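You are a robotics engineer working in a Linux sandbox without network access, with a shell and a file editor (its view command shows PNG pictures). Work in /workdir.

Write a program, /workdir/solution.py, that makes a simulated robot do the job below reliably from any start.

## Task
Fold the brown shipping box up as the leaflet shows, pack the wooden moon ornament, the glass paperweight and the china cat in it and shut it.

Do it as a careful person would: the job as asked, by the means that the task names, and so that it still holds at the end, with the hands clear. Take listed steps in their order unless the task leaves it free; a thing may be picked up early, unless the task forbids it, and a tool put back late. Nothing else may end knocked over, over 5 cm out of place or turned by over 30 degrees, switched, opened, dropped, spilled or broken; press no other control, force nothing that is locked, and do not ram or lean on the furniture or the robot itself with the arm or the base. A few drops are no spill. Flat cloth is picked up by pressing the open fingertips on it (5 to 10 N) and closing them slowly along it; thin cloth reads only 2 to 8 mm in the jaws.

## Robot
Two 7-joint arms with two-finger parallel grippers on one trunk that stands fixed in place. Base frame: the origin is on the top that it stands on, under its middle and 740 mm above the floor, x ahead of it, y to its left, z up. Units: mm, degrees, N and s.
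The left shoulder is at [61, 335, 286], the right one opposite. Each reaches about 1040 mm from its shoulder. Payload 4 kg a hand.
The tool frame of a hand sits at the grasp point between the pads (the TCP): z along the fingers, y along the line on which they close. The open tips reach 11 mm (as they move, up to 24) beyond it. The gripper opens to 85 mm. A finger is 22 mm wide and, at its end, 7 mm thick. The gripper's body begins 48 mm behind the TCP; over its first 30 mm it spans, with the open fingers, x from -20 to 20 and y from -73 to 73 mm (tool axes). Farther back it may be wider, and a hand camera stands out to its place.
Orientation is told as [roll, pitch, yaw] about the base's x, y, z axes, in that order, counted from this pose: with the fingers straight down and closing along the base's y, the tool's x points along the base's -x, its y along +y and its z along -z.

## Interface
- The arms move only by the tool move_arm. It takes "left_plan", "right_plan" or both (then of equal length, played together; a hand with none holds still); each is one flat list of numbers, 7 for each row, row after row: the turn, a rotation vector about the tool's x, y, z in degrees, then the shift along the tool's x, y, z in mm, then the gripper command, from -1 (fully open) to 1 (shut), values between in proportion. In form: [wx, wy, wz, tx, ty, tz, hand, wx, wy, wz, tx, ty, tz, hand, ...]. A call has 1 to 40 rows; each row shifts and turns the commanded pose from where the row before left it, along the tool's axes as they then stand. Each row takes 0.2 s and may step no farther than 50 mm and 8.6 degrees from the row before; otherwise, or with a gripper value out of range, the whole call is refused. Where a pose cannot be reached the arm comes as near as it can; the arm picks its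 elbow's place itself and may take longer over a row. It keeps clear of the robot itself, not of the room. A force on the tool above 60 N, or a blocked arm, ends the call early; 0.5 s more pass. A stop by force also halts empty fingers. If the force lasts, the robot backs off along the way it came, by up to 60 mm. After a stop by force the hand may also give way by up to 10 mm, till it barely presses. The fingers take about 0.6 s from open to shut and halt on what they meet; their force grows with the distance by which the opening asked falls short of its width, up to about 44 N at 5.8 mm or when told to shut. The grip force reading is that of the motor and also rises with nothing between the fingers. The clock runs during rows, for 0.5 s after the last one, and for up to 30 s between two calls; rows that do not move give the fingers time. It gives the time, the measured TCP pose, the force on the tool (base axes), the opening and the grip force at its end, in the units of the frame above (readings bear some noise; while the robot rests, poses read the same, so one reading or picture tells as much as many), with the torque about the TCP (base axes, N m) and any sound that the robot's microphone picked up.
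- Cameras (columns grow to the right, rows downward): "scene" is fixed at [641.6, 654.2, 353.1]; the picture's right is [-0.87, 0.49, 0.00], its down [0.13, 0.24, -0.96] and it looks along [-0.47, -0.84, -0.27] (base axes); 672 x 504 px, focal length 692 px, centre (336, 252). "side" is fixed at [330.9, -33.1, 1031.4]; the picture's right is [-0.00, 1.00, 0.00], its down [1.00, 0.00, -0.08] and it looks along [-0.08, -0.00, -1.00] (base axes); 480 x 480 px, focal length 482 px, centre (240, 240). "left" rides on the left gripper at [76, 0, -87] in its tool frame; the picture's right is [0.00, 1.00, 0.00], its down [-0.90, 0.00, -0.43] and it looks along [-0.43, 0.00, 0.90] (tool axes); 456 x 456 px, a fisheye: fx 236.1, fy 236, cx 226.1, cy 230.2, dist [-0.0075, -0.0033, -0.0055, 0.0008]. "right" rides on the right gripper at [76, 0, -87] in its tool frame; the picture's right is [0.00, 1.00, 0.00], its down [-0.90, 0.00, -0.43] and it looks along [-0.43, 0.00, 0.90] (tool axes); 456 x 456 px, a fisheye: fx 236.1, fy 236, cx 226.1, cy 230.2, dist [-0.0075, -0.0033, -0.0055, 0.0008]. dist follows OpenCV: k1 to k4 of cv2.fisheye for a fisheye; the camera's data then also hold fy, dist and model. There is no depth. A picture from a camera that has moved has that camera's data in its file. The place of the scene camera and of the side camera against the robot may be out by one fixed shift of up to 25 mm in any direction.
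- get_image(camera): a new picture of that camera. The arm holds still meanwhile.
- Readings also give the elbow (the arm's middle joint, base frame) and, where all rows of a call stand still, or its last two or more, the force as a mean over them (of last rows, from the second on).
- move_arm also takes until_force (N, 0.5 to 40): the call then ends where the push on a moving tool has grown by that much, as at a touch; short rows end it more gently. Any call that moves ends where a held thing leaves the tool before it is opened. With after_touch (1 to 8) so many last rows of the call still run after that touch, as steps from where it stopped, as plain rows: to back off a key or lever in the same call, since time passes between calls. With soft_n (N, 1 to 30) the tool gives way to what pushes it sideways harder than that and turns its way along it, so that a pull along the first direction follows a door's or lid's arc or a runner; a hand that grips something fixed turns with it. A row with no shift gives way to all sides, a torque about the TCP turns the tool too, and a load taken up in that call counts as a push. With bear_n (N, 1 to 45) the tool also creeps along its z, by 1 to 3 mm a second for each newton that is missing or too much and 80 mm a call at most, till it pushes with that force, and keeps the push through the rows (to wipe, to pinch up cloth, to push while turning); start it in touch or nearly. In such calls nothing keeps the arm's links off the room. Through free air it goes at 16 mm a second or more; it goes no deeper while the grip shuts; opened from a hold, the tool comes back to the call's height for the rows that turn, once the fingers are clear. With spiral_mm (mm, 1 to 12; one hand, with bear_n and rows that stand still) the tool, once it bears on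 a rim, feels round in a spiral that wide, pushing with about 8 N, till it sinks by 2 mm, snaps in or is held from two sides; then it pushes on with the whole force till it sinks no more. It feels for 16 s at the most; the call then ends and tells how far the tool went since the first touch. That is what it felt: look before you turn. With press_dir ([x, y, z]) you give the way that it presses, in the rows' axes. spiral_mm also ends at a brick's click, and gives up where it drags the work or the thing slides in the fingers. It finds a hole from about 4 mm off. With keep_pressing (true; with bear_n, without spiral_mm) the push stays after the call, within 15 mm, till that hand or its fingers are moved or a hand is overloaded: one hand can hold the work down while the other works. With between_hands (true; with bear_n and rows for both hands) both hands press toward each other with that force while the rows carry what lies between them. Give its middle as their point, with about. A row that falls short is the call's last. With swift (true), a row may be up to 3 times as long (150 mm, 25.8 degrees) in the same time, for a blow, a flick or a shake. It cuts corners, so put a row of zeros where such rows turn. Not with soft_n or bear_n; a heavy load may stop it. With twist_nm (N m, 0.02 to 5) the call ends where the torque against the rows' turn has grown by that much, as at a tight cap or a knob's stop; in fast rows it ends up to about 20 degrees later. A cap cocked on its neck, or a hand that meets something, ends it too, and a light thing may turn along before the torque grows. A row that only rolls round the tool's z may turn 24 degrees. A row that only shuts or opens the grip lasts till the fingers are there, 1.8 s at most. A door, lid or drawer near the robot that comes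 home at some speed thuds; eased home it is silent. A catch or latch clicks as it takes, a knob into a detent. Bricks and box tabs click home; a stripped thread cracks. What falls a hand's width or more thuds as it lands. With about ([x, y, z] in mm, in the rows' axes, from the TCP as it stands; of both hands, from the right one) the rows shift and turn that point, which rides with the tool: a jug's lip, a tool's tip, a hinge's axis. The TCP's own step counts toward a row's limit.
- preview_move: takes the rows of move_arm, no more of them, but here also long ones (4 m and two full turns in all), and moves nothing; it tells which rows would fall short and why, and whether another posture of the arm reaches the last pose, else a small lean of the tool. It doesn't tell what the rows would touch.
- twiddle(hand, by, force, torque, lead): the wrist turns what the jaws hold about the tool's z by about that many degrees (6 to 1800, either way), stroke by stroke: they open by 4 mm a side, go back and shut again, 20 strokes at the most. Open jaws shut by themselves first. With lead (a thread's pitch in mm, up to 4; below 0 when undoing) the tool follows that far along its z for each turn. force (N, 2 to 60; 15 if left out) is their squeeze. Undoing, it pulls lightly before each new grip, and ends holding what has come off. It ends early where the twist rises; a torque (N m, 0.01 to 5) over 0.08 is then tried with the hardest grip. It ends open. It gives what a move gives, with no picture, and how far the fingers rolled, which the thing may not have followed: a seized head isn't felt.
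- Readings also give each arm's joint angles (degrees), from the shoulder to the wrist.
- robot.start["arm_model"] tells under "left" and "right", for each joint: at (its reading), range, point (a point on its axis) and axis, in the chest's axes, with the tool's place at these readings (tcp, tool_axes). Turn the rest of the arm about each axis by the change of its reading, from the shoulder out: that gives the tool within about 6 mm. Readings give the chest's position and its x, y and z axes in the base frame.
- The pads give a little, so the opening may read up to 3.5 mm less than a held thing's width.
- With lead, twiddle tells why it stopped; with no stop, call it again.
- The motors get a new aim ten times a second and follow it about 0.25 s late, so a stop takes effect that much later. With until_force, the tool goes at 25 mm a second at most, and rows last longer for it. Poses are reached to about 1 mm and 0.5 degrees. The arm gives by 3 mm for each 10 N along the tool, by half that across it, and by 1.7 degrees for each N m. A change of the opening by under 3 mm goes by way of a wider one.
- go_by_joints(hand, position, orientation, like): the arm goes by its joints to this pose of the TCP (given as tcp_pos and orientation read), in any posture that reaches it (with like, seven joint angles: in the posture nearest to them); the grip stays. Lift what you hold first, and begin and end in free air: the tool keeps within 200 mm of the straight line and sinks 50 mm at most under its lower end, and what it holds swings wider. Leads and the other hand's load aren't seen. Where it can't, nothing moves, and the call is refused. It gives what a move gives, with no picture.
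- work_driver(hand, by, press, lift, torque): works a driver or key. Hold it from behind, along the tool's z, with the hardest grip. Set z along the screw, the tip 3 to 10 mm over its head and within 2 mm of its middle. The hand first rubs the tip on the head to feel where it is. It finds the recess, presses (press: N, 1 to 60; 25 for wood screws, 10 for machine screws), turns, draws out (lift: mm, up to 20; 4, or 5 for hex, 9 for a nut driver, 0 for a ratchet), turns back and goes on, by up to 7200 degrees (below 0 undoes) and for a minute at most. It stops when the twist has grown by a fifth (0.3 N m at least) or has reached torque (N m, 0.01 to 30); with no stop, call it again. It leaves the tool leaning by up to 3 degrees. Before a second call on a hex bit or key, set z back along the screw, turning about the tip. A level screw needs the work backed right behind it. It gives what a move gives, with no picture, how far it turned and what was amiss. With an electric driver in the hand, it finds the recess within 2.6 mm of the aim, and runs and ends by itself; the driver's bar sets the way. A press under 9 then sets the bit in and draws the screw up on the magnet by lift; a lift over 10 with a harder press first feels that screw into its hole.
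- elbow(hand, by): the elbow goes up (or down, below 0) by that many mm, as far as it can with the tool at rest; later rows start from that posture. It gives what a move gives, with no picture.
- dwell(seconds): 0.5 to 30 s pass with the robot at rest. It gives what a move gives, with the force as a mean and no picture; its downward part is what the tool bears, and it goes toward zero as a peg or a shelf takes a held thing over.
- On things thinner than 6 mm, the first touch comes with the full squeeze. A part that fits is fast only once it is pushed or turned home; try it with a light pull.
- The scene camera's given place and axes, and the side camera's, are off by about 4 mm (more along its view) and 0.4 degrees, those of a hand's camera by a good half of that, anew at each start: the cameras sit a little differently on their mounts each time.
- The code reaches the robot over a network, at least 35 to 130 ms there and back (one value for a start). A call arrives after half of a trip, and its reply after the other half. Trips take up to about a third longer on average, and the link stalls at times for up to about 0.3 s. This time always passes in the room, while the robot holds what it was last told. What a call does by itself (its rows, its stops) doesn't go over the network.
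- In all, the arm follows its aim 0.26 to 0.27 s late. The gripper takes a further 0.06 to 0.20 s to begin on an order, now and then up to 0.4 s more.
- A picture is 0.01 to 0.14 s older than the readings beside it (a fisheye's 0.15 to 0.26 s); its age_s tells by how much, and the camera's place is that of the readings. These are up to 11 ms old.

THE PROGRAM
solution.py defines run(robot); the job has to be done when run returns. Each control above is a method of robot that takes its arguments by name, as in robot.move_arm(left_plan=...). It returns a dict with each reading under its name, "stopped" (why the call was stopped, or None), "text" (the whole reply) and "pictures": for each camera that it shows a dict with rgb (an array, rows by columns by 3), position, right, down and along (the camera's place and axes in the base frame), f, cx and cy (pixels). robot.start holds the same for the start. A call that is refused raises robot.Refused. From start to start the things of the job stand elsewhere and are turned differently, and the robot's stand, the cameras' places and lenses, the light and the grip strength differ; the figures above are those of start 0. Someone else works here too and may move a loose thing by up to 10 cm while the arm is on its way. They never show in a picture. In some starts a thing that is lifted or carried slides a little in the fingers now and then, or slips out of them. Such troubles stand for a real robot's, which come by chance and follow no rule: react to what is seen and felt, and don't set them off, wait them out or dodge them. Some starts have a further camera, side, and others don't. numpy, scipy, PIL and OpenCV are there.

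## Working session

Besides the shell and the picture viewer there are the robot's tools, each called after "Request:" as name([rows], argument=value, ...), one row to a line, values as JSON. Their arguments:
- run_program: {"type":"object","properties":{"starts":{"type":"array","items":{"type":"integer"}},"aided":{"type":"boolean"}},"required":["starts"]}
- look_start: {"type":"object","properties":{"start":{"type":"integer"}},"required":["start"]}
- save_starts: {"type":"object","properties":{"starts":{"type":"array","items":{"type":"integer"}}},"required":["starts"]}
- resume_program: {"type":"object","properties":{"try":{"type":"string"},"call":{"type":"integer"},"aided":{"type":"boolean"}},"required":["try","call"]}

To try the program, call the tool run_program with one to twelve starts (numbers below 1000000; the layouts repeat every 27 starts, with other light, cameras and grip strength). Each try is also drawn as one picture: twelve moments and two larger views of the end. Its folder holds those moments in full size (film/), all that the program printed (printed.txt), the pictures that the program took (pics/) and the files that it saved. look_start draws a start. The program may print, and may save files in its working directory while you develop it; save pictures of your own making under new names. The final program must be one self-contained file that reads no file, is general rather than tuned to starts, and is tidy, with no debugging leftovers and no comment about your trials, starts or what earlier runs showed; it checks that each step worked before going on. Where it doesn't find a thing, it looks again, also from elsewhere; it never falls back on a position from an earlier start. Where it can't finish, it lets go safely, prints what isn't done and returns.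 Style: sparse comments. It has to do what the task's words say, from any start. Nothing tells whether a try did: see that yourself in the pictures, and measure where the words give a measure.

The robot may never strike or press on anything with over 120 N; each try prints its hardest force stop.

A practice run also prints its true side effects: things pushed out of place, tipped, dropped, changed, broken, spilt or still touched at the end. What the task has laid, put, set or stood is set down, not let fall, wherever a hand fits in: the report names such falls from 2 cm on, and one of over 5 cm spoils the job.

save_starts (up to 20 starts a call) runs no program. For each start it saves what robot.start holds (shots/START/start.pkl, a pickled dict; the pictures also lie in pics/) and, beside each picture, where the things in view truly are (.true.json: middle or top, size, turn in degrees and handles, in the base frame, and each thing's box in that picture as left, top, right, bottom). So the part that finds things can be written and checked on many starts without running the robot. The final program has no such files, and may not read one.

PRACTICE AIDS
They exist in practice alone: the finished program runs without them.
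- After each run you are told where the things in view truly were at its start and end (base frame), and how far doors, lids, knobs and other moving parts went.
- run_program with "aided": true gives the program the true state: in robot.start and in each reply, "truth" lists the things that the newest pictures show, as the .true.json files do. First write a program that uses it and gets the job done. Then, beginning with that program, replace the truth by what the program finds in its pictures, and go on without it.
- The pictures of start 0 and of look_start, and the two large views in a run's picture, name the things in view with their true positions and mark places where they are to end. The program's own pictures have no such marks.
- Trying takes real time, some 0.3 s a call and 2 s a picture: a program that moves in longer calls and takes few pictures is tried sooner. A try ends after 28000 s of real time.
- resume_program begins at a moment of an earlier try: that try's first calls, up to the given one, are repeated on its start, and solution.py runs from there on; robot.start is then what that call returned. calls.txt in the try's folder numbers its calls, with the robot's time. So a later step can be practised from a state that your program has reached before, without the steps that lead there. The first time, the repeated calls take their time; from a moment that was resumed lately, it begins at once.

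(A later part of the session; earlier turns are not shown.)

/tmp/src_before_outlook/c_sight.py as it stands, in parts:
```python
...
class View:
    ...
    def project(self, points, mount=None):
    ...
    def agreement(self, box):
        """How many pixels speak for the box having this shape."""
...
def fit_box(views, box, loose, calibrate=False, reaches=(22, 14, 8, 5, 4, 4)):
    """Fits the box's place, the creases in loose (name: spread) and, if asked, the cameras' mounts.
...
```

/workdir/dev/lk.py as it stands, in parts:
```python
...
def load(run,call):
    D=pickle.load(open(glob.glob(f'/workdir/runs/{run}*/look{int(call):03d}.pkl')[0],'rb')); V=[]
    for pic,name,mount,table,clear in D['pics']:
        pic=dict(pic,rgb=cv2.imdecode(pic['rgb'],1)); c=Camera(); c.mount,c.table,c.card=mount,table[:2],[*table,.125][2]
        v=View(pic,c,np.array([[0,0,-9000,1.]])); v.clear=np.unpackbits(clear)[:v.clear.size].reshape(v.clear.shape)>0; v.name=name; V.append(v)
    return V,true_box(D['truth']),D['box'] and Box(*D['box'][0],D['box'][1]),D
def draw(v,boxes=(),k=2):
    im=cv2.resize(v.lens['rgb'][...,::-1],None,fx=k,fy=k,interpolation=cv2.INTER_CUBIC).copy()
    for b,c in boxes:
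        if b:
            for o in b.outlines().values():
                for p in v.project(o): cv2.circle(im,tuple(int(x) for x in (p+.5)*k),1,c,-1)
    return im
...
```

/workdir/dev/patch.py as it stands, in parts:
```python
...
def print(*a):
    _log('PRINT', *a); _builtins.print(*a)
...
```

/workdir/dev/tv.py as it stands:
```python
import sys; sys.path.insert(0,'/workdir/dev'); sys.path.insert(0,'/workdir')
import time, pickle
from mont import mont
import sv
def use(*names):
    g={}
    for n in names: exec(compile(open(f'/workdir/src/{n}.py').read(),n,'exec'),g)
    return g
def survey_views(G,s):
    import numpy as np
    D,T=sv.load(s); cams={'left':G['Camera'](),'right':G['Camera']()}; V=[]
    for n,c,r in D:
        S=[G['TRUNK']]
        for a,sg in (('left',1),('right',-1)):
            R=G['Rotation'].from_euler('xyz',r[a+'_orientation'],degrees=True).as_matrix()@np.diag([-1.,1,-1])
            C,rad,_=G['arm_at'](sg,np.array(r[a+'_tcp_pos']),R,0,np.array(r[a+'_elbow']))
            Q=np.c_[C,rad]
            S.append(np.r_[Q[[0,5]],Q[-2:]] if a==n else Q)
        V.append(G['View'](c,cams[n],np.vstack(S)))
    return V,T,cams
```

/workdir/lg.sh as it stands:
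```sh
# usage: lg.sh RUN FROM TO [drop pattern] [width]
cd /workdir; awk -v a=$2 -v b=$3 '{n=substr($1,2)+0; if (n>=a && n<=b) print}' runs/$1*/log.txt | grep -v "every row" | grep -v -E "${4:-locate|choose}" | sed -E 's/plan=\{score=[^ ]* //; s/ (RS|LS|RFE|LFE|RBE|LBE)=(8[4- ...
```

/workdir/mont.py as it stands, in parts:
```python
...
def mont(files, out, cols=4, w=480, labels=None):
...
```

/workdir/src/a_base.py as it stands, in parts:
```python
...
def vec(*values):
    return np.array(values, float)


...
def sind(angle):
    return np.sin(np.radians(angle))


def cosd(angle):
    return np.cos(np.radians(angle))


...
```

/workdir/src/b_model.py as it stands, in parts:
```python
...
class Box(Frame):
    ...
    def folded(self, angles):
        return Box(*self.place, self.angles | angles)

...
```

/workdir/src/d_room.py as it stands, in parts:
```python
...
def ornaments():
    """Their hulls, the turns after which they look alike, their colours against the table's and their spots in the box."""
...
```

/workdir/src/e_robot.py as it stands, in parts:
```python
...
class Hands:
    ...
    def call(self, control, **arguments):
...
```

```bash
cd /workdir/dev; export OMP_NUM_THREADS=1 OPENBLAS_NUM_THREADS=1; cat > t2.py <<'EOF'
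from lk import *
import re
from itertools import product
N=('front','rim','inner')
def edge(a):
    s=np.cumsum(a); L=vec(45,6.7,44); return vec(-76.5-L@cosd(s),L@sind(s))
def shape(b): return vec(*[b.angles[n] for n in N])
OPT=[dict(zip(N,a)) for a in product((2,12,24,36,48),(2,20,38,55,75),(1,30)) if a[2]<a[1]]+[dict(front=89,rim=89,inner=90)]
def score(V,b): return sum(v.agreement(b) for v in V)
def est(V,b):
    b=max((b.folded(o) for o in OPT),key=lambda b:score(V,b))
    b0=b
    for size in (6,3):
        b=fit_box(V,b,{n:5 for n,a in b.angles.items() if abs(a)>3})[0]
        for d in (vec(1,0,0),vec(0,2,0),vec(1,-2,0),vec(0,0,2),vec(0,2,-2)):
            b=max((b.folded(dict(zip(N,np.maximum(shape(b)+k*size*d,0)))) for k in (0,1,-1)),key=lambda b:score(V,b))
    return b0,b
for f in sorted(glob.glob('/workdir/runs/06[5-9]*/log.txt')):
    run=f.split('/')[3]
    for l in open(f):
        m=re.match(r'#(\d+) \S+ (DONE|FAILED) (raising|rolling|locking) the front',l)
        if m and not (m[2]=='DONE' and m[3]=='locking') and (int(sys.argv[1])==hash(int(run[-2:]))%2):
            V,t,b,D=load(run,m[1])
            t0=time.time(); b0,e=est(V,b)
            print(run,m[1],m[3][:4],'true',shape(t).round(),'grid',shape(b0),'fine',shape(e).round(),'edge err',(edge(shape(e))-edge(shape(t))).round(),'place',(e.place-t.place).round()[:2],f'{time.time()-t0:.1f}s')
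EOF
python3 t2.py 0 > /tmp/a.txt & python3 t2.py 1 > /tmp/b.txt; wait; cat /tmp/a.txt /tmp/b.txt | sed 's/\. / /g; s/\.\]/]/g; s/  */ /g; s/_start/ /' | sort -k4,4 -s
```

```text
069 62 432 lock true [41 52 12] grid [48 55 1] fine [37 69 1] edge err [-0 -3] place [ 1 -2] 4.0s
069 62 460 lock true [45 45 25] grid [48 38 30] fine [39 56 23] edge err [-0 -5] place [ 0 -2] 4.0s
069 62 486 lock true [45 52 26] grid [36 55 30] fine [44 49 31] edge err [-0 -1] place [ 0 -1] 4.0s
069 62 513 lock true [16 82 26] grid [24 75 30] fine [18 73 35] edge err [1 0] place [ 1 -1] 3.9s
069 74 374 lock true [48 38 50] grid [36 75 30] fine [41 51 50] edge err [-1 -8] place [-1 -0] 3.9s
069 74 401 lock true [42 48 50] grid [36 75 30] fine [37 69 32] edge err [-1 -2] place [-0 -1] 3.8s
069 74 428 lock true [42 48 50] grid [36 75 30] fine [39 72 30] edge err [ 0 -3] place [ 1 -1] 3.7s
069 74 458 lock true [42 48 50] grid [36 75 30] fine [39 76 22] edge err [-1 -0] place [ 1 -1] 3.6s
069 74 485 lock true [18 58 50] grid [24 75 30] fine [16 83 26] edge err [ 3 -1] place [ 1 -4] 3.7s
069 77 443 lock true [50 56 36] grid [48 75 30] fine [49 48 49] edge err [-0 -2] place [ 1 -1] 3.9s
069 77 472 lock true [18 73 36] grid [24 75 30] fine [22 68 41] edge err [3 1] place [2 0] 4.0s
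069 77 500 lock true [17 73 36] grid [24 75 30] fine [16 80 30] edge err [-0 -1] place [2 0] 4.0s
069 77 528 lock true [16 75 36] grid [24 75 30] fine [17 75 36] edge err [1 0] place [1 1] 4.1s
069 77 556 lock true [13 75 36] grid [24 75 30] fine [17 74 37] edge err [3 1] place [1 1] 3.9s
065 46 232 rais true [49 1 1] grid [48 2 1] fine [47 8 1] edge err [2 1] place [3 1] 4.0s
065 48 220 rais true [47 8 1] grid [48 2 1] fine [49 6 0] edge err [1 1] place [-1 -1] 3.8s
068 54 246 rais true [46 16 1] grid [48 2 1] fine [49 4 6] edge err [-1 -0] place [-1 0] 3.7s
068 56 256 rais true [45 2 1] grid [48 55 30] fine [47 56 19] edge err [59 8] place [-2 -0] 4.0s
068 62 309 rais true [ 1 -1 -0] grid [2 2 1] fine [0 0 1] edge err [-0 0] place [0 1] 3.7s
068 62 337 rais true [ 1 -0 -0] grid [2 2 1] fine [0 0 2] edge err [0 0] place [-0 -0] 3.7s
068 62 365 rais true [45 9 1] grid [48 20 1] fine [43 14 0] edge err [ 0 -0] place [-5 5] 3.8s
068 70 223 rais true [49 2 1] grid [48 2 1] fine [51 4 0] edge err [3 2] place [1 1] 3.8s
069 62 317 rais true [10 42 0] grid [12 75 1] fine [13 63 0] edge err [19 12] place [3 2] 3.7s
069 62 336 rais true [25 46 1] grid [36 2 1] fine [40 0 0] edge err [-17 -6] place [-4 -7] 4.0s
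069 74 290 rais true [30 35 1] grid [24 38 1] fine [30 37 1] edge err [0 0] place [ 0 -1] 3.8s
065 29 266 rais true [27 39 1] grid [12 55 30] fine [17 31 36] edge err [ 7 -5] place [0 0] 4.0s
065 43 199 rais true [49 5 1] grid [48 2 1] fine [49 2 6] edge err [2 1] place [ 1 -0] 3.6s
068 77 349 rais true [0 1 1] grid [2 2 1] fine [1 0 0] edge err [-0 0] place [ 2 -0] 3.8s
068 77 381 rais true [-0 0 1] grid [2 2 1] fine [1 0 0] edge err [-0 0] place [ 1 -0] 3.8s
068 77 430 rais true [-0 0 0] grid [2 2 1] fine [0 0 0] edge err [-0 -0] place [ 1 -1] 3.6s
068 77 481 rais true [1 3 2] grid [2 2 1] fine [ 0 0 11] edge err [1 3] place [2 0] 3.8s
068 77 512 rais true [0 4 3] grid [2 2 1] fine [5 0 0] edge err [0 3] place [2 1] 3.7s
069 57 234 rais true [48 1 1] grid [48 2 1] fine [49 2 1] edge err [1 1] place [1 0] 3.8s
069 71 211 rais true [45 15 1] grid [48 2 1] fine [44 12 8] edge err [1 0] place [ 0 -1] 3.9s
069 75 224 rais true [44 19 1] grid [48 2 1] fine [44 16 6] edge err [2 1] place [-1 -2] 4.0s
069 77 341 rais true [ 0 0 -1] grid [2 2 1] fine [0 0 0] edge err [-0 0] place [ 2 -1] 3.9s
069 77 370 rais true [26 40 3] grid [36 38 1] fine [27 39 1] edge err [0 1] place [ 1 -0] 4.0s
065 46 255 roll true [51 46 11] grid [48 38 30] fine [46 58 6] edge err [-1 -3] place [-0 1] 3.9s
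065 48 244 roll true [51 47 20] grid [48 55 30] fine [46 54 21] edge err [-0 -3] place [-0 -0] 3.7s
068 54 271 roll true [50 48 32] grid [48 75 1] fine [47 72 7] edge err [-2 -0] place [2 1] 4.0s
068 56 280 roll true [50 55 33] grid [48 75 30] fine [48 59 42] edge err [ 4 -8] place [-1 -0] 3.9s
068 62 404 roll true [50 51 32] grid [48 55 30] fine [52 37 48] edge err [ 2 -1] place [ 2 -1] 3.8s
068 70 247 roll true [51 54 31] grid [48 55 30] fine [50 52 35] edge err [-1 -1] place [0 0] 3.9s
069 62 392 roll true [27 46 1] grid [36 38 1] fine [33 35 0] edge err [-2 3] place [-0 -1] 4.0s
069 74 347 roll true [48 48 37] grid [48 55 30] fine [46 57 30] edge err [-1 -1] place [ 0 -1] 4.0s
065 29 290 roll true [46 46 19] grid [48 38 30] fine [45 53 16] edge err [ 2 -2] place [1 1] 4.1s
065 43 222 roll true [51 45 13] grid [48 38 30] fine [55 19 37] edge err [0 1] place [ 0 -1] 3.8s
065 43 244 roll true [51 45 13] grid [48 38 30] fine [55 19 37] edge err [0 1] place [0 0] 3.9s
065 43 267 roll true [51 45 13] grid [48 38 30] fine [53 32 24] edge err [0 1] place [1 0] 3.9s
065 43 290 roll true [51 45 13] grid [48 38 30] fine [53 32 24] edge err [0 1] place [-0 -0] 3.9s
065 43 313 roll true [51 45 13] grid [48 38 30] fine [53 33 24] edge err [-0 1] place [ 0 -0] 3.9s
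069 57 259 roll true [51 54 27] grid [48 55 30] fine [50 37 47] edge err [-2 -1] place [-0 -1] 4.0s
069 71 237 roll true [49 49 32] grid [48 55 30] fine [48 53 30] edge err [-0 -1] place [-1 0] 4.1s
069 75 249 roll true [50 55 30] grid [48 75 30] fine [55 34 46] edge err [1 3] place [-0 -1] 3.8s
069 77 413 roll true [34 39 2] grid [36 38 1] fine [34 39 0] edge err [-1 -0] place [2 1] 3.9s
```

```bash
cd /workdir; for r in 069_start74 069_start62 069_start77 069_start57 069_start75 069_start71 068_start54 068_start56 068_start70; do echo == $r; grep -B1 -A1 "roll at=(-48,50)" runs/$r/log.txt | grep -v "^--" | sed -E 's/ (RS|LS|RFE|LFE|RBE|LBE)=[0-9]+//g; s/share=[^ ]* //; s/roll at=//; s/^#[0-9]+ [0-9]+s //' | paste - - - | sed -E 's/TRUE \[[-0-9. ]+ FW/[FW/2g; s/gap=[^ ]* //g; s/force=//g' | cut -c1-220; done
```

```text
== 069_start74
locate box=[201 27 19.7 FW=46 WT=82 IW=4] TRUE [201 26 20.0 FW=48 WT=48 IW=37]	(-48,50) (0,-0,1) [FW=70 WT=64 IW=44]	(-40,35) (0,-4,8) [FW=78 WT=50 IW=38]
locate box=[200 28 19.5 FW=44 WT=45 IW=41] TRUE [200 27 20.0 FW=48 WT=38 IW=50]	(-48,50) (-0,-1,0) [FW=50 WT=50 IW=50]	(-40,35) (-2,-3,14) [FW=50 WT=64 IW=58]
locate box=[201 30 20.1 FW=41 WT=43 IW=40] TRUE [201 30 20.0 FW=42 WT=48 IW=50]	(-48,50) (-0,0,-0) [FW=48 WT=49 IW=50]	(-40,35) (0,-2,14) [FW=48 WT=66 IW=57]
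== 069_start62
locate box=[83 141 115.2 FW=30 WT=39 IW=4] TRUE [82 141 115.0 FW=27 WT=46]	(-48,50) (1,-1,2) [FW=73 WT=91 IW=7]	(-40,35) (-1,-2,12) [FW=75 WT=95 IW=12]
locate box=[82 141 115.1 FW=45 WT=48 IW=21] TRUE [81 141 115.0 FW=45 WT=45 IW=25]	(-48,50) (0,-1,1) [FW=68 WT=73 IW=34]	(-40,35) (-2,-5,11) [FW=66 WT=69 IW=26]
locate box=[82 140 115.1 FW=46 WT=53 IW=24] TRUE [81 141 115.0 FW=45 WT=52 IW=26]	(-48,50) (-0,-0,1) [FW=69 WT=74 IW=34]	(-40,35) (-3,-5,11) [FW=58 WT=86 IW=28]
== 069_start77
locate box=[83 159 110.2 FW=35 WT=39 IW=2] TRUE [81 159 110.0 FW=34 WT=39 IW=2]	(-48,50) (0,-1,3) [FW=86 WT=77 IW=10]	(-40,35) (-1,0,5) [FW=90 WT=94 IW=10]
locate box=[83 158 110.0 FW=51 WT=53 IW=43] TRUE [81 159 110.0 FW=50 WT=56 IW=36]	(-48,50) (-0,0,0) [FW=50 WT=56 IW=36]	(-40,35) (-3,-3,11) [FW=47 WT=78 IW=42]
== 069_start57
locate box=[348 473 123.3 FW=51 WT=53 IW=27] TRUE [347 472 124.0 FW=51 WT=54 IW=27]	(-48,50) (-0,-1,1) [FW=76 WT=69 IW=32]	(-40,35) (0,-0,2) [FW=80 WT=80 IW=37]
== 069_start75
locate box=[253 -4 370.2 FW=51 WT=55 IW=30] TRUE [254 -3 10.0 FW=50 WT=55 IW=30]	(-48,50) (-0,-1,1) [FW=72 WT=71 IW=35]	(-40,35) (0,-1,5) [FW=77 WT=74 IW=45]
== 069_start71
locate box=[288 60 371.9 FW=49 WT=54 IW=27] TRUE [288 60 12.0 FW=49 WT=49 IW=32]	(-48,50) (-0,-1,1) [FW=73 WT=66 IW=39]	(-40,35) (1,-1,2) [FW=81 WT=74 IW=44]
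== 068_start54
locate box=[332 -142 -170.3 FW=50 WT=55 IW=25] TRUE [327 -143 -170.0 FW=50 WT=48 IW=32]	(-48,50) (0,-0,1) [FW=74 WT=65 IW=38]	(-40,35) (-0,0,3) [FW=82 WT=71 IW=46]
== 068_start56
locate box=[177 101 356.6 FW=49 WT=53 IW=44] TRUE [177 101 -3.0 FW=50 WT=55 IW=33]	(-48,50) (-1,-0,1) [FW=70 WT=68 IW=36]	(-40,35) (-2,-1,5) [FW=74 WT=72 IW=47]
== 068_start70
locate box=[289 303 146.1 FW=51 WT=53 IW=31] TRUE [287 303 146.0 FW=51 WT=54 IW=31]	(-48,50) (0,-0,1) [FW=74 WT=69 IW=36]	(-40,35) (-0,-1,2) [FW=80 WT=76 IW=41]
```

```bash
cd /workdir; n=$(grep -n "DONE packing the glass" runs/069_start57/log.txt | head -1 | sed -E 's/.*#([0-9]+) .*/\1/'); bash lg.sh 069_start57 $n $((n+100)) "choose|options.*best=\(\)" 190 | sed -E 's/ (RS|LS|RFE|LFE|RBE|LBE|FW|WT|IW|FL|RW|LW)=[0-9]+//g; s/plan=//' | head -48; grep -B3 "would not reach" runs/069_start74/log.txt | cut -c1-300
```

```text
#477 823s locate box=[301 442 60.1 BW=41] share=0.97 TRUE [299 442 60.0 BW=41]
#477 823s sight name=glass paperweight share=0.64 place=[339 473 23] TRUE [344.0, 484.0, 19.0] -52.0 0
#477 823s DONE packing the glass paperweight [301 442 60.1 BW=41] TRUE [299 442 60.0 BW=41]
#477 823s carry margin=20.0 side=1 work={yaw=0 lean=24} help={spot=1}} yaw=0 
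#482 839s sight name=china cat share=0.75 place=[160 -325 210] TRUE [162.0, -316.0, 14.0] 48.0 0
#482 839s carry margin=20.0 side=1 work={yaw=0 lean=24} help={spot=1}} yaw=180 
#485 842s sight name=china cat share=0.71 place=[152 -325 370] TRUE [162.0, -316.0, 14.0] 48.0 0
#485 842s carry margin=20.0 side=1 work={yaw=0 lean=24} help={spot=1}} yaw=0 
#488 844s sight name=china cat share=0.70 place=[152 -325 538] TRUE [162.0, -316.0, 14.0] 48.0 0
#490 846s sight name=china cat share=0.80 place=[140 -320 728] TRUE [162.0, -316.0, 14.0] 48.0 0
#490 846s PRINT While packing the china cat: it was moved.
#494 849s locate box=[301 442 60.1 BW=41] share=0.00 TRUE [299 442 60.0 BW=41]
#494 849s PRINT Before packing the china cat: the box is not where it was.
#500 857s locate box=[301 443 59.7 BW=40] share=0.99 TRUE [299 442 60.0 BW=41]
#500 857s carry margin=20.0 side=1 work={yaw=270 lean=24} help={spot=0}} yaw=0 
#503 867s sight name=china cat share=0.72 place=[156 -324 730] TRUE [162.0, -316.0, 14.0] 48.0 0
#505 869s sight name=china cat share=0.85 place=[138 -323 1054] TRUE [162.0, -316.0, 14.0] 48.0 0
#505 869s PRINT While packing the china cat: it was moved.
#509 872s locate box=[301 443 59.7 BW=40] share=0.00 TRUE [299 442 60.0 BW=41]
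#509 872s PRINT Before packing the china cat: the box is not where it was.
#515 882s locate box=[301 443 59.7 BW=40] share=1.00 TRUE [299 442 60.0 BW=41]
#515 882s carry margin=11.3 side=1 work={yaw=270 lean=24} help={spot=0}} yaw=30 
#518 893s sight name=china cat share=0.74 place=[156 -324 1104] TRUE [162.0, -316.0, 14.0] 48.0 0
#518 893s carry margin=20.0 side=1 work={yaw=270 lean=24} help={spot=0}} yaw=0 
#521 895s sight name=china cat share=0.73 place=[149 -326 1440] TRUE [162.0, -316.0, 14.0] 48.0 0
#521 895s carry margin=16.2 side=1 work={yaw=0 lean=24} help={spot=1}} yaw=15 
#524 897s sight name=china cat share=0.69 place=[148 -326 1440] TRUE [162.0, -316.0, 14.0] 48.0 0
#526 899s sight name=china cat share=0.83 place=[141 -325 1460] TRUE [162.0, -316.0, 14.0] 48.0 0
#528 904s grasp gap=0.10 force=(-0,-0,2) 
#528 904s PRINT While packing the china cat: the fingers missed it.
#532 908s locate box=[301 443 59.7 BW=40] share=0.00 TRUE [299 442 60.0 BW=41]
#532 908s PRINT Before packing the china cat: the box is not where it was.
#538 916s locate box=[301 443 59.8 BW=40] share=1.0 TRUE [299 442 60.0 BW=41]
#538 916s carry margin=20.0 side=1 work={yaw=270 lean=24} help={spot=0}} yaw=0 
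#541 926s sight name=china cat share=0.75 place=[209 -321 10] TRUE [210.0, -314.0, 14.0] 2.0 0
#541 926s carry margin=20.0 side=1 work={yaw=0 lean=12} help={spot=1}} yaw=0 
#544 929s sight name=china cat share=0.74 place=[204 -319 174] TRUE [210.0, -314.0, 14.0] 2.0 0
#544 929s carry margin=16.2 side=1 work={yaw=270 lean=12} help={spot=0}} yaw=195 
#547 931s sight name=china cat share=0.71 place=[206 -321 178] TRUE [210.0, -314.0, 14.0] 2.0 0
#549 933s sight name=china cat share=0.64 place=[203 -318 352] TRUE [210.0, -314.0, 14.0] 2.0 0
#551 938s grasp gap=38.7 force=(-0,-0,2) 
#556 948s locate box=[300 442 60.1 BW=39] share=0.99 TRUE [299 442 60.0 BW=41]
#558 953s set z=0.80 gap=38.7 
#562 956s locate box=[300 442 60.1 BW=40] share=0.99 TRUE [299 442 60.0 BW=41]
#562 956s sight name=china cat share=0.74 place=[274 453 331] TRUE [277.0, 455.0, 17.0] -39.0 0
#562 956s DONE packing the china cat [300 442 60.1 BW=40] TRUE [299 442 60.0 BW=41]
#562 956s plan step=lid margin=17.8 side=1 work={x=0 yaw=90 tilt=0} help={x=45 yaw=-90 tilt=-28 lean=-4}} 
#566 969s locate box=[298 442 60.1 BW=41] share=0.99 TRUE [299 442 60.0 BW=41]
#64 145s elbow left hand out of reach, approached as far as the arm can: row 1
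#66 145s locate box=[134 11 77.7 LS=91 LFE=-35 LBE=-31] share=0.98 TRUE [132 12 78.0 LS=90 LFE=-33 LBE=-34]
#67 145s preview_move left hand would fall short: row 2, 3, 4, 6, 7 (row 2: joint 1, 7 at its end (1 is at the shoulder); short by 10.0 mm and 0.0 degrees; another posture of the arm reaches the last pose)
#67 145s PRINT Before folding the right side up: the arms would not reach.
--
#219 419s plan step=raising the front plan={score=1.2 margin=8.5 side=-1 work={hand=1 yaw=90 lean=0} help={spot=(-45,20) yaw=90 lean=(0,20)}} 
#227 437s locate box=[97 162 100.5 RS=79 LS=92 RFE=90 LFE=93 RBE=82 LBE=90] share=0.89 TRUE [96 163 100.0 RS=77 LS=90 RFE=87 LFE=87 RBE=84 LBE=91]
#228 437s preview_move right hand would fall short: row 8 (row 8: the arm would meet the other arm; short by 20.0 mm and 0.0 degrees; another posture of the arm reaches the last pose)
#228 437s PRINT Before raising the front: the arms would not reach.
```

```bash
cd /workdir; sed -n 1,64p src/d_room.py; cd dev; cat > lo.py <<'EOF'
"""python3 lo.py RUN name call... : crops round an ornament with the model at its true place"""
from lk import *
o=[o for o in ornaments() if sys.argv[2] in o.name][0]; ims=[];L=[]
for c in sys.argv[3:]:
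    V,t,b,D=load(sys.argv[1],c); T=D['truth'][o.name]
    for v in V:
        p=v.project(vec(*T['centre']))
        if not (30<p[0]<426 and 30<p[1]<426): continue
        im=draw(v,k=4); m=cv2.resize((v.clear*o.mask(v) if hasattr(o,'mask') else v.clear).astype(np.uint8),None,fx=4,fy=4,interpolation=0)
        cv2.drawContours(im,cv2.findContours(m,cv2.RETR_LIST,1)[0],-1,(255,0,255),1)
        cv2.circle(im,tuple(int(x) for x in (p+.5)*4),3,(0,255,0),-1)
        x,y=(p*4).astype(int); im=np.pad(im,((300,300),(300,300),(0,0))); ims.append(im[y:y+600,x:x+600]); L.append(f'{c} {v.name}')
mont(ims,'/workdir/m1.png',min(len(ims),4),420,L)
EOF
python3 lo.py 069_start57 cat 482 485 490 505
```

```text
# The ornaments

def rounded(length, width, rings):
    return np.array([(*toward(angle, size) * (length / 2, width / 2), z) for z, size in rings for angle in range(0, 360, 20)])


def ornaments():
    """Their hulls, the turns after which they look alike, their colours against the table's and their spots in the box."""
    keys = 'name', 'width', 'hull', 'turns', 'red', 'yellow', 'slot'
    return [SimpleNamespace(**dict(zip(keys, values)), place=None, packed=False, moves=0) for values in (
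        ('wooden moon ornament', 48, vec(*product((-24, 24), (-24, 24), (0, 28))), 90, (.24, 1.2), (.1, .9), (-56, -14)),
        ('glass paperweight', 48, rounded(48, 48, ((0, 1), (10, 1), (22, .8), (30, .35))), 10, (-.7, -.06), (-1.5, -.24), (56, -14)),
        ('china cat', 40, rounded(55, 40, ((0, .75), (12, 1), (22, .7), (27, .3))), 180, (.045, .2), (-.07, .035), (0, 32)))]


def disc(radius):
    reach = np.arange(-int(radius), int(radius) + 1)
    return (np.hypot(*np.meshgrid(reach, reach)) <= radius).astype(np.uint8)


def coloured_like(view, ornament):
    red, yellow = view.tints(1)
    mask = (red > ornament.red[0]) & (red < ornament.red[1]) & (yellow > ornament.yellow[0]) & (yellow < ornament.yellow[1])
    return cv2.morphologyEx(mask.astype(np.uint8), cv2.MORPH_OPEN, disc(1.5))


def find_ornament(views, ornament, box, allowed=None):
    """The lone patch that is most like the ornament in colour and size: how like, and where it is."""
    cell = 4
    grid = table_grid(cell, 16)
    hits, seen = plan_view(views, [coloured_like(view, ornament) for view in views], grid)
    plain, _ = plan_view(views, [view.bare_table() | (view.silhouette(box) > 0) for view in views], grid)

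    def share(count, inner, outer):
        window = disc(outer / cell).astype(np.float32)
        if inner:
            window -= np.pad(disc(inner / cell), int(outer / cell) - int(inner / cell))
        total, whole = (cv2.filter2D(a.astype(np.float32), -1, window) for a in (count, seen))
        return total / np.maximum(whole, .8 * window.sum())

    score = share(hits, 0, ornament.width / 2) * (.5 + .5 * share(plain, 44, 60)) - share(hits, 36, 48)
    if allowed:
        score[~allowed(grid)] = 0
    i, j = np.unravel_index(score.argmax(), score.shape)
    return score[i, j], Frame(*grid[i, j, :2], 0)


def fit_ornament(views, ornament, place):
    """Refines an ornament's place and turn by its outline. Also returns the share of it that shows its colour."""
    masks = [coloured_like(view, ornament) * view.clear for view in views]

    def overlap(state):
        hull = Frame(*state).point(ornament.hull)
        shapes = [view.fill([cv2.convexHull(view.project(hull).astype(np.float32))[:, 0]]) * view.clear for view in views]
        inside, area = sum(np.count_nonzero(a & b) for a, b in zip(shapes, masks)), sum(map(np.count_nonzero, shapes))
        return inside - .4 * area, inside / max(area, 100)

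    state = vec(*place.origin[:2], place.yaw)
    for size in (8, 4, 2, 2, 1, 1):
        state = max((state + vec(x, y, 0) * size for x, y in product((0, -1, 1), repeat=2)), key=overlap)
        turns = range(0, ornament.turns, 10) if size > 2 else (0, -2 * size, 2 * size)
        state = max((state + vec(0, 0, angle) for angle in turns), key=overlap)
    return overlap(state)[1], Frame(*state)
```

View /workdir/m1.png

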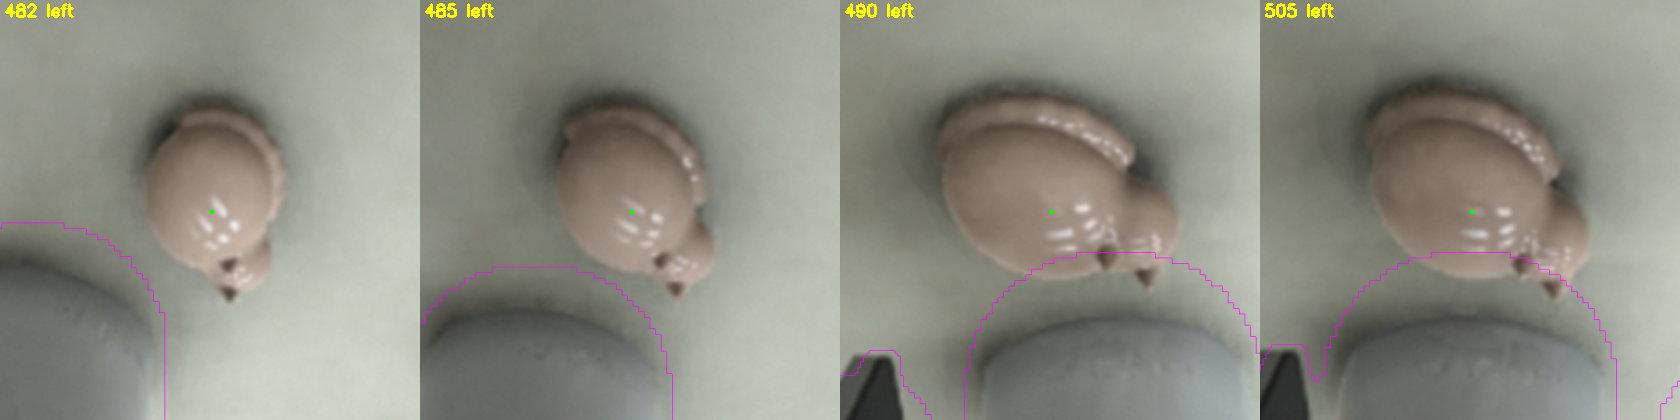

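```bash
cd /workdir && wc -l src/*.py && cat src/a_base.py src/b_model.py
```

```text
   144 src/a_base.py
   160 src/b_model.py
   216 src/c_sight.py
   155 src/d_room.py
   124 src/e_robot.py
   332 src/f_plan.py
   746 src/g_steps.py
   358 src/h_job.py
  2235 total
"""Folds a mailer box up from its flat blank, packs three ornaments in it and shuts it.

Units: mm, degrees, N, s. A pose is (TCP position, tool axes). The box's own frame has its
origin under the middle of its floor, with the lid toward +y.
"""
import re
from contextlib import suppress
from functools import cached_property
from itertools import product
from types import SimpleNamespace

import cv2
import numpy as np
from scipy import ndimage
from scipy.sparse.csgraph import connected_components, dijkstra
from scipy.spatial import cKDTree
from scipy.spatial.transform import Rotation

X, Y, UP = np.eye(3)
TIP = 23.8 * UP
OPEN_TIP = 10.5 * UP
WIDE = 85


class Trouble(Exception):
    """A step can't go on."""


# Geometry

def vec(*values):
    return np.array(values, float)


def dot(a, b):
    return np.einsum('...i,...i', a, b)


def norm(v):
    return np.sqrt(dot(v, v))


def unit(v):
    return v / np.maximum(norm(v), 1e-9)[..., None]


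def sind(angle):
    return np.sin(np.radians(angle))


def cosd(angle):
    return np.cos(np.radians(angle))


def wrap(angle):
    return (angle + 180) % 360 - 180


def bearing(v):
    return np.degrees(np.arctan2(v[..., 1], v[..., 0]))


def toward(angle, length=1):
    return vec(cosd(angle), sind(angle)) * length


def rotation(vectors):
    return Rotation.from_rotvec(np.radians(vectors).reshape(-1, 3)).as_matrix().reshape(*vectors.shape, 3)


def turn(axis, angle):
    return rotation(np.multiply.outer(angle, axis))


def twist(a, b):
    """The rotation vector from axes a to axes b, in a."""
    return Rotation.from_matrix(a.T @ b).as_rotvec(degrees=True)


def down(yaw, lean=(0, 0)):
    """Tool axes with the fingers down, the camera toward yaw and the wrist leaning toward lean."""
    return rotation(np.asarray(lean, float) @ [Y, -X]) @ turn(UP, yaw) * (1, -1, -1)


def yaw_and_lean(axes):
    back = -axes[:, 2]
    lean = unit(back[:2]) * np.degrees(np.arctan2(norm(back[:2]), back[2]))
    return bearing(rotation(lean @ [-Y, X]) @ axes[:, 0]), lean


def reach_to(point, yaw, lean=(0, 0), edge=(0, 0), end=TIP):
    """The pose that puts the fingers' end, or the spot `edge` beside its middle, at a point."""
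    axes = down(yaw, lean)
    return vec(*point) - axes @ (end + down(yaw).T @ vec(*edge, 0)), axes


def tip_of(pose):
    return pose[0] + pose[1] @ TIP


def shifted(pose, by):
    return pose[0] + by, pose[1]


def raised_to(pose, height):
    return shifted(pose, UP * max(0, height - tip_of(pose)[2]))


def stacked(poses):
    return np.array([p for p, _ in poses]), np.array([axes for _, axes in poses])


def between(start, poses, step=45, spin=8):
    """Poses at short steps along straight lines of the fingertips."""
    path = []
    for pose in poses:
        a, b, change = tip_of(start), tip_of(pose), twist(start[1], pose[1])
        count = int(max(norm(b - a) / step, norm(change) / spin) + .999) or 1
        for k in np.arange(1, count + 1) / count:
            axes = start[1] @ rotation(change * k)
            path.append((a + (b - a) * k - axes @ TIP, axes))
        start = pose
    return path


class Frame:
    """An upright frame on the table."""

    def __init__(self, x, y, yaw):
        self.place, self.origin, self.yaw, self.axes = vec(x, y, yaw), vec(x, y, 0), yaw, turn(UP, yaw)

    def point(self, p):
        return self.origin + np.asarray(p, float) @ self.axes.T

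    def local(self, p):
        return (p - self.origin) @ self.axes

    def pose(self, pose):
        return self.point(pose[0]), self.axes @ pose[1]

    def inner(self, x, y, yaw):
        return Frame(*self.point([x, y, 0])[:2], self.yaw + yaw)


# The box

def both_sides(half):
    return half + [(-x, y) for x, y in reversed(half)]


def cut_pattern():
    """Each panel's parent, a point of its crease, its outward direction and its flat outline."""
    panels = {
        'floor': (None, (0, 0), (0, 1), both_sides([(99, -76.5), (99, 76.5)])),
        'front': ('floor', (0, -76.5), (0, -1), both_sides([(100.5, -121.5), (100.5, -76.5)])),
        'rim': ('front', (0, -121.5), (0, -1), both_sides([(98, -128.2), (98, -121.5)])),
        'inner': ('rim', (0, -128.2), (0, -1), both_sides([(38, -171), (40, -174), (68, -174), (71, -171), (94, -171), (96, -128.2)])),
        'back': ('floor', (0, 76.5), (0, 1), both_sides([(100.5, 76.5), (100.5, 121.5)])),
        'lid': ('back', (0, 121.5), (0, 1), both_sides([(95.5, 121.5), (95.5, 264.6)])),
        'flap': ('lid', (0, 264.6), (0, 1), both_sides([(91, 264.6), (78.2, 302.7)])),
    }
    for s, tag in ((1, '+'), (-1, '-')):
        for name, parent, crease, outward, outline in (
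                ('side', 'floor', (99, 0), (1, 0), [(99, -74.5), (144.5, -74.5), (144.5, 74.5), (99, 74.5)]),
                ('front ear', 'side' + tag, (0, -73.5), (0, -1),
                 [(102, -73.5), (102, -131.3), (132, -131.3), (142.7, -112), (142.7, -73.5)]),
                ('back ear', 'side' + tag, (0, 73.2), (0, 1),
                 [(102, 73.2), (142.6, 73.2), (142.6, 108), (132, 126.5), (102, 126.5)]),
                ('wing', 'lid', (94.6, 0), (1, 0),
                 [(94.6, 127), (108.5, 136), (122.5, 151.5), (131.7, 170), (131.7, 245.3), (94.6, 259.5)])):
            panels[name + tag] = (parent, (s * crease[0], crease[1]), (s * outward[0], outward[1]),
                                  [(s * x, y) for x, y in outline])
    return panels


def along_outline(outline, spacing):
    """Evenly spread points of an outline at half the card's thickness, and the directions there."""
    points, tangents = [], []
    corners = [vec(x, y, 1.5) for x, y in outline]
    for a, b in zip(corners, corners[1:] + corners[:1]):
        count = max(1, round(norm(b - a) / spacing))
        points += [a + (b - a) * (k + .5) / count for k in range(count)]
        tangents += [unit(b - a)] * count
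    return np.array(points), np.array(tangents)


def closed_outline(outline, spacing):
    corners = [vec(x, y, 1.5) for x, y in outline]
    return np.vstack([np.linspace(a, b, int(norm(b - a) / spacing) + 1, endpoint=False)
                      for a, b in zip(corners, corners[1:] + corners[:1])])


PANELS = cut_pattern()
EDGES = {name: along_outline(panel[3], 7) for name, panel in PANELS.items()}
OUTLINES = {name: closed_outline(panel[3], 16) for name, panel in PANELS.items()}


class Box(Frame):
    """The box's place and the angles of its creases (0 is flat)."""

    def __init__(self, x, y, yaw, angles=None):
        super().__init__(x, y, yaw)
        self.angles = dict.fromkeys(PANELS, 0.) | (angles or {})

    def folded(self, angles):
        return Box(*self.place, self.angles | angles)

    def moved(self, place):
        return Box(*place, self.angles)

    def panels(self):
        """For each panel, the turn and shift that take it from the flat blank to where it is."""
        placed = {None: (self.axes, self.origin)}
        for name, (parent, crease, outward, _) in PANELS.items():
            axes, origin = placed[parent]
            fold, pivot = turn(np.cross(vec(*outward, 0), UP), self.angles[name]), vec(*crease, 1.5)
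            placed[name] = axes @ fold, origin + axes @ (pivot - fold @ pivot)
        del placed[None]
        return placed

    def outlines(self):
        return {name: OUTLINES[name] @ axes.T + origin for name, (axes, origin) in self.panels().items()}

    def patches(self):
        """For each panel, points on its edges and its face."""
        return [np.vstack([outline, (2 * outline[::2] + outline.mean(0)) / 3, (outline[::4] + 2 * outline.mean(0)) / 3])
                for outline in self.outlines().values()]

    def cloud(self):
        return np.vstack(self.patches())

    def raised(self):
        points = self.cloud()
        return points[points[:, 2] > 8]


# The robot, as spheres

UPPER_ARM, FOREARM, WRIST = 420.8, 314.4, 309.5
SHOULDERS = {1: vec(60, 330, 286), -1: vec(60, -330, 286)}
ARM_RADII = vec(48, 48, 50, 54, 52, 52, 52)


def hand_spheres(gap):
    """Rows of x, y, z and radius in the tool frame, up to the wrist."""
    k = gap / WIDE
    finger = [(0, gap / 2 + 3 * k, 14 - 13 * k, 11), (0, 3 + 47 * k, -4 - 14 * k, 13),
              (0, 14 + 36 * k, -30 - 10 * k, 21), (0, 36 + 14 * k, -63, 23), (55, 25, -160, 26)]
    middle = [(0, 0, -74, 30), (0, 0, -110, 43), (0, 0, -150, 46), (80, 0, -90, 26),
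              (0, 0, -200, 48), (0, 0, -255, 50), (0, 0, -WRIST, 54)]
    return np.array(finger + [(x, -y, z, r) for x, y, z, r in finger] + middle)


def hand_at(p, axes, gap):
    spheres = hand_spheres(gap)
    return np.swapaxes(p[..., None] + np.tensordot(axes, spheres[:, :3], (-1, -1)), -1, -2), spheres[:, 3]


def arm_at(side, p, axes, gap, elbow=None):
    """An arm's sphere centres and radii, and how far it is from its joints' ends, in about mm."""
    shoulder, along = SHOULDERS[side], axes[..., 2]
    wrist = p - WRIST * along
    span, out = norm(wrist - shoulder), unit(wrist - shoulder)
    across = unit(np.cross(UP, out))
    if elbow is None:
        c = np.clip((UPPER_ARM ** 2 + span ** 2 - FOREARM ** 2) / (2 * UPPER_ARM * span), -1, 1)[..., None]
        elbow = shoulder + UPPER_ARM * (c * out + np.sqrt(1 - c * c) * np.cross(out, across))
    forearm = unit(wrist - elbow)
    bend_axis = np.cross(forearm, along)
    bend_axis = unit(bend_axis * np.sign(dot(bend_axis, across) + 1e-9)[..., None])
    roll = np.degrees(np.arccos(np.clip(-dot(bend_axis, axes[..., 1]), -1, 1)))
    bend = np.degrees(np.arccos(np.clip(dot(forearm, along), -1, 1)))
    slack = np.min([span - 244, 715 - span, 158 - roll, 2 * (115 - bend), 8 + bend * .7], axis=0)
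    links = [wrist + (elbow - wrist) * k for k in (.25, .5, .75, 1)]
    links += [elbow + (shoulder - elbow) * k for k in (.22, .45, .7)]
    centres, radii = hand_at(p, axes, gap)
    return np.concatenate([centres, np.stack(links, -2)], -2), np.r_[radii, ARM_RADII], slack


def elbow_of(centres):
    return centres[..., -4, :]


def trunk_spheres():
    spheres = [(0, 0, z, 47) for z in (0, 25, 55)] + [(x, 0, 106, 28) for x in range(-90, 51, 20)]
    spheres += [(-.12 * (z - 100), 0, z, 30) for z in range(130, 720, 30)]
    for x, y, _ in SHOULDERS.values():
        spheres += [(x, y, z, 49 if z < 220 else 66) for z in range(0, 301, 25)]
    return np.array(spheres, float)


TRUNK = trunk_spheres()


def apart(a, a_radii, b, b_radii):
    """The least gap between two sets of spheres."""
    a, b = np.float32(a), np.float32(b)
    squares = a @ np.swapaxes(-2 * b, -1, -2) + (dot(a, a) + 1)[..., :, None] + dot(b, b)[..., None, :]
    return (np.sqrt(squares) - np.float32(a_radii[:, None] + b_radii)).min((-1, -2))


def arms_apart(a, a_radii, b, b_radii):
    """The gap between two arms, less the berth that the robot gives their links."""
    return apart(a, a_radii + 9 * (a_radii > 47), b, b_radii + 9 * (b_radii > 47))
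```

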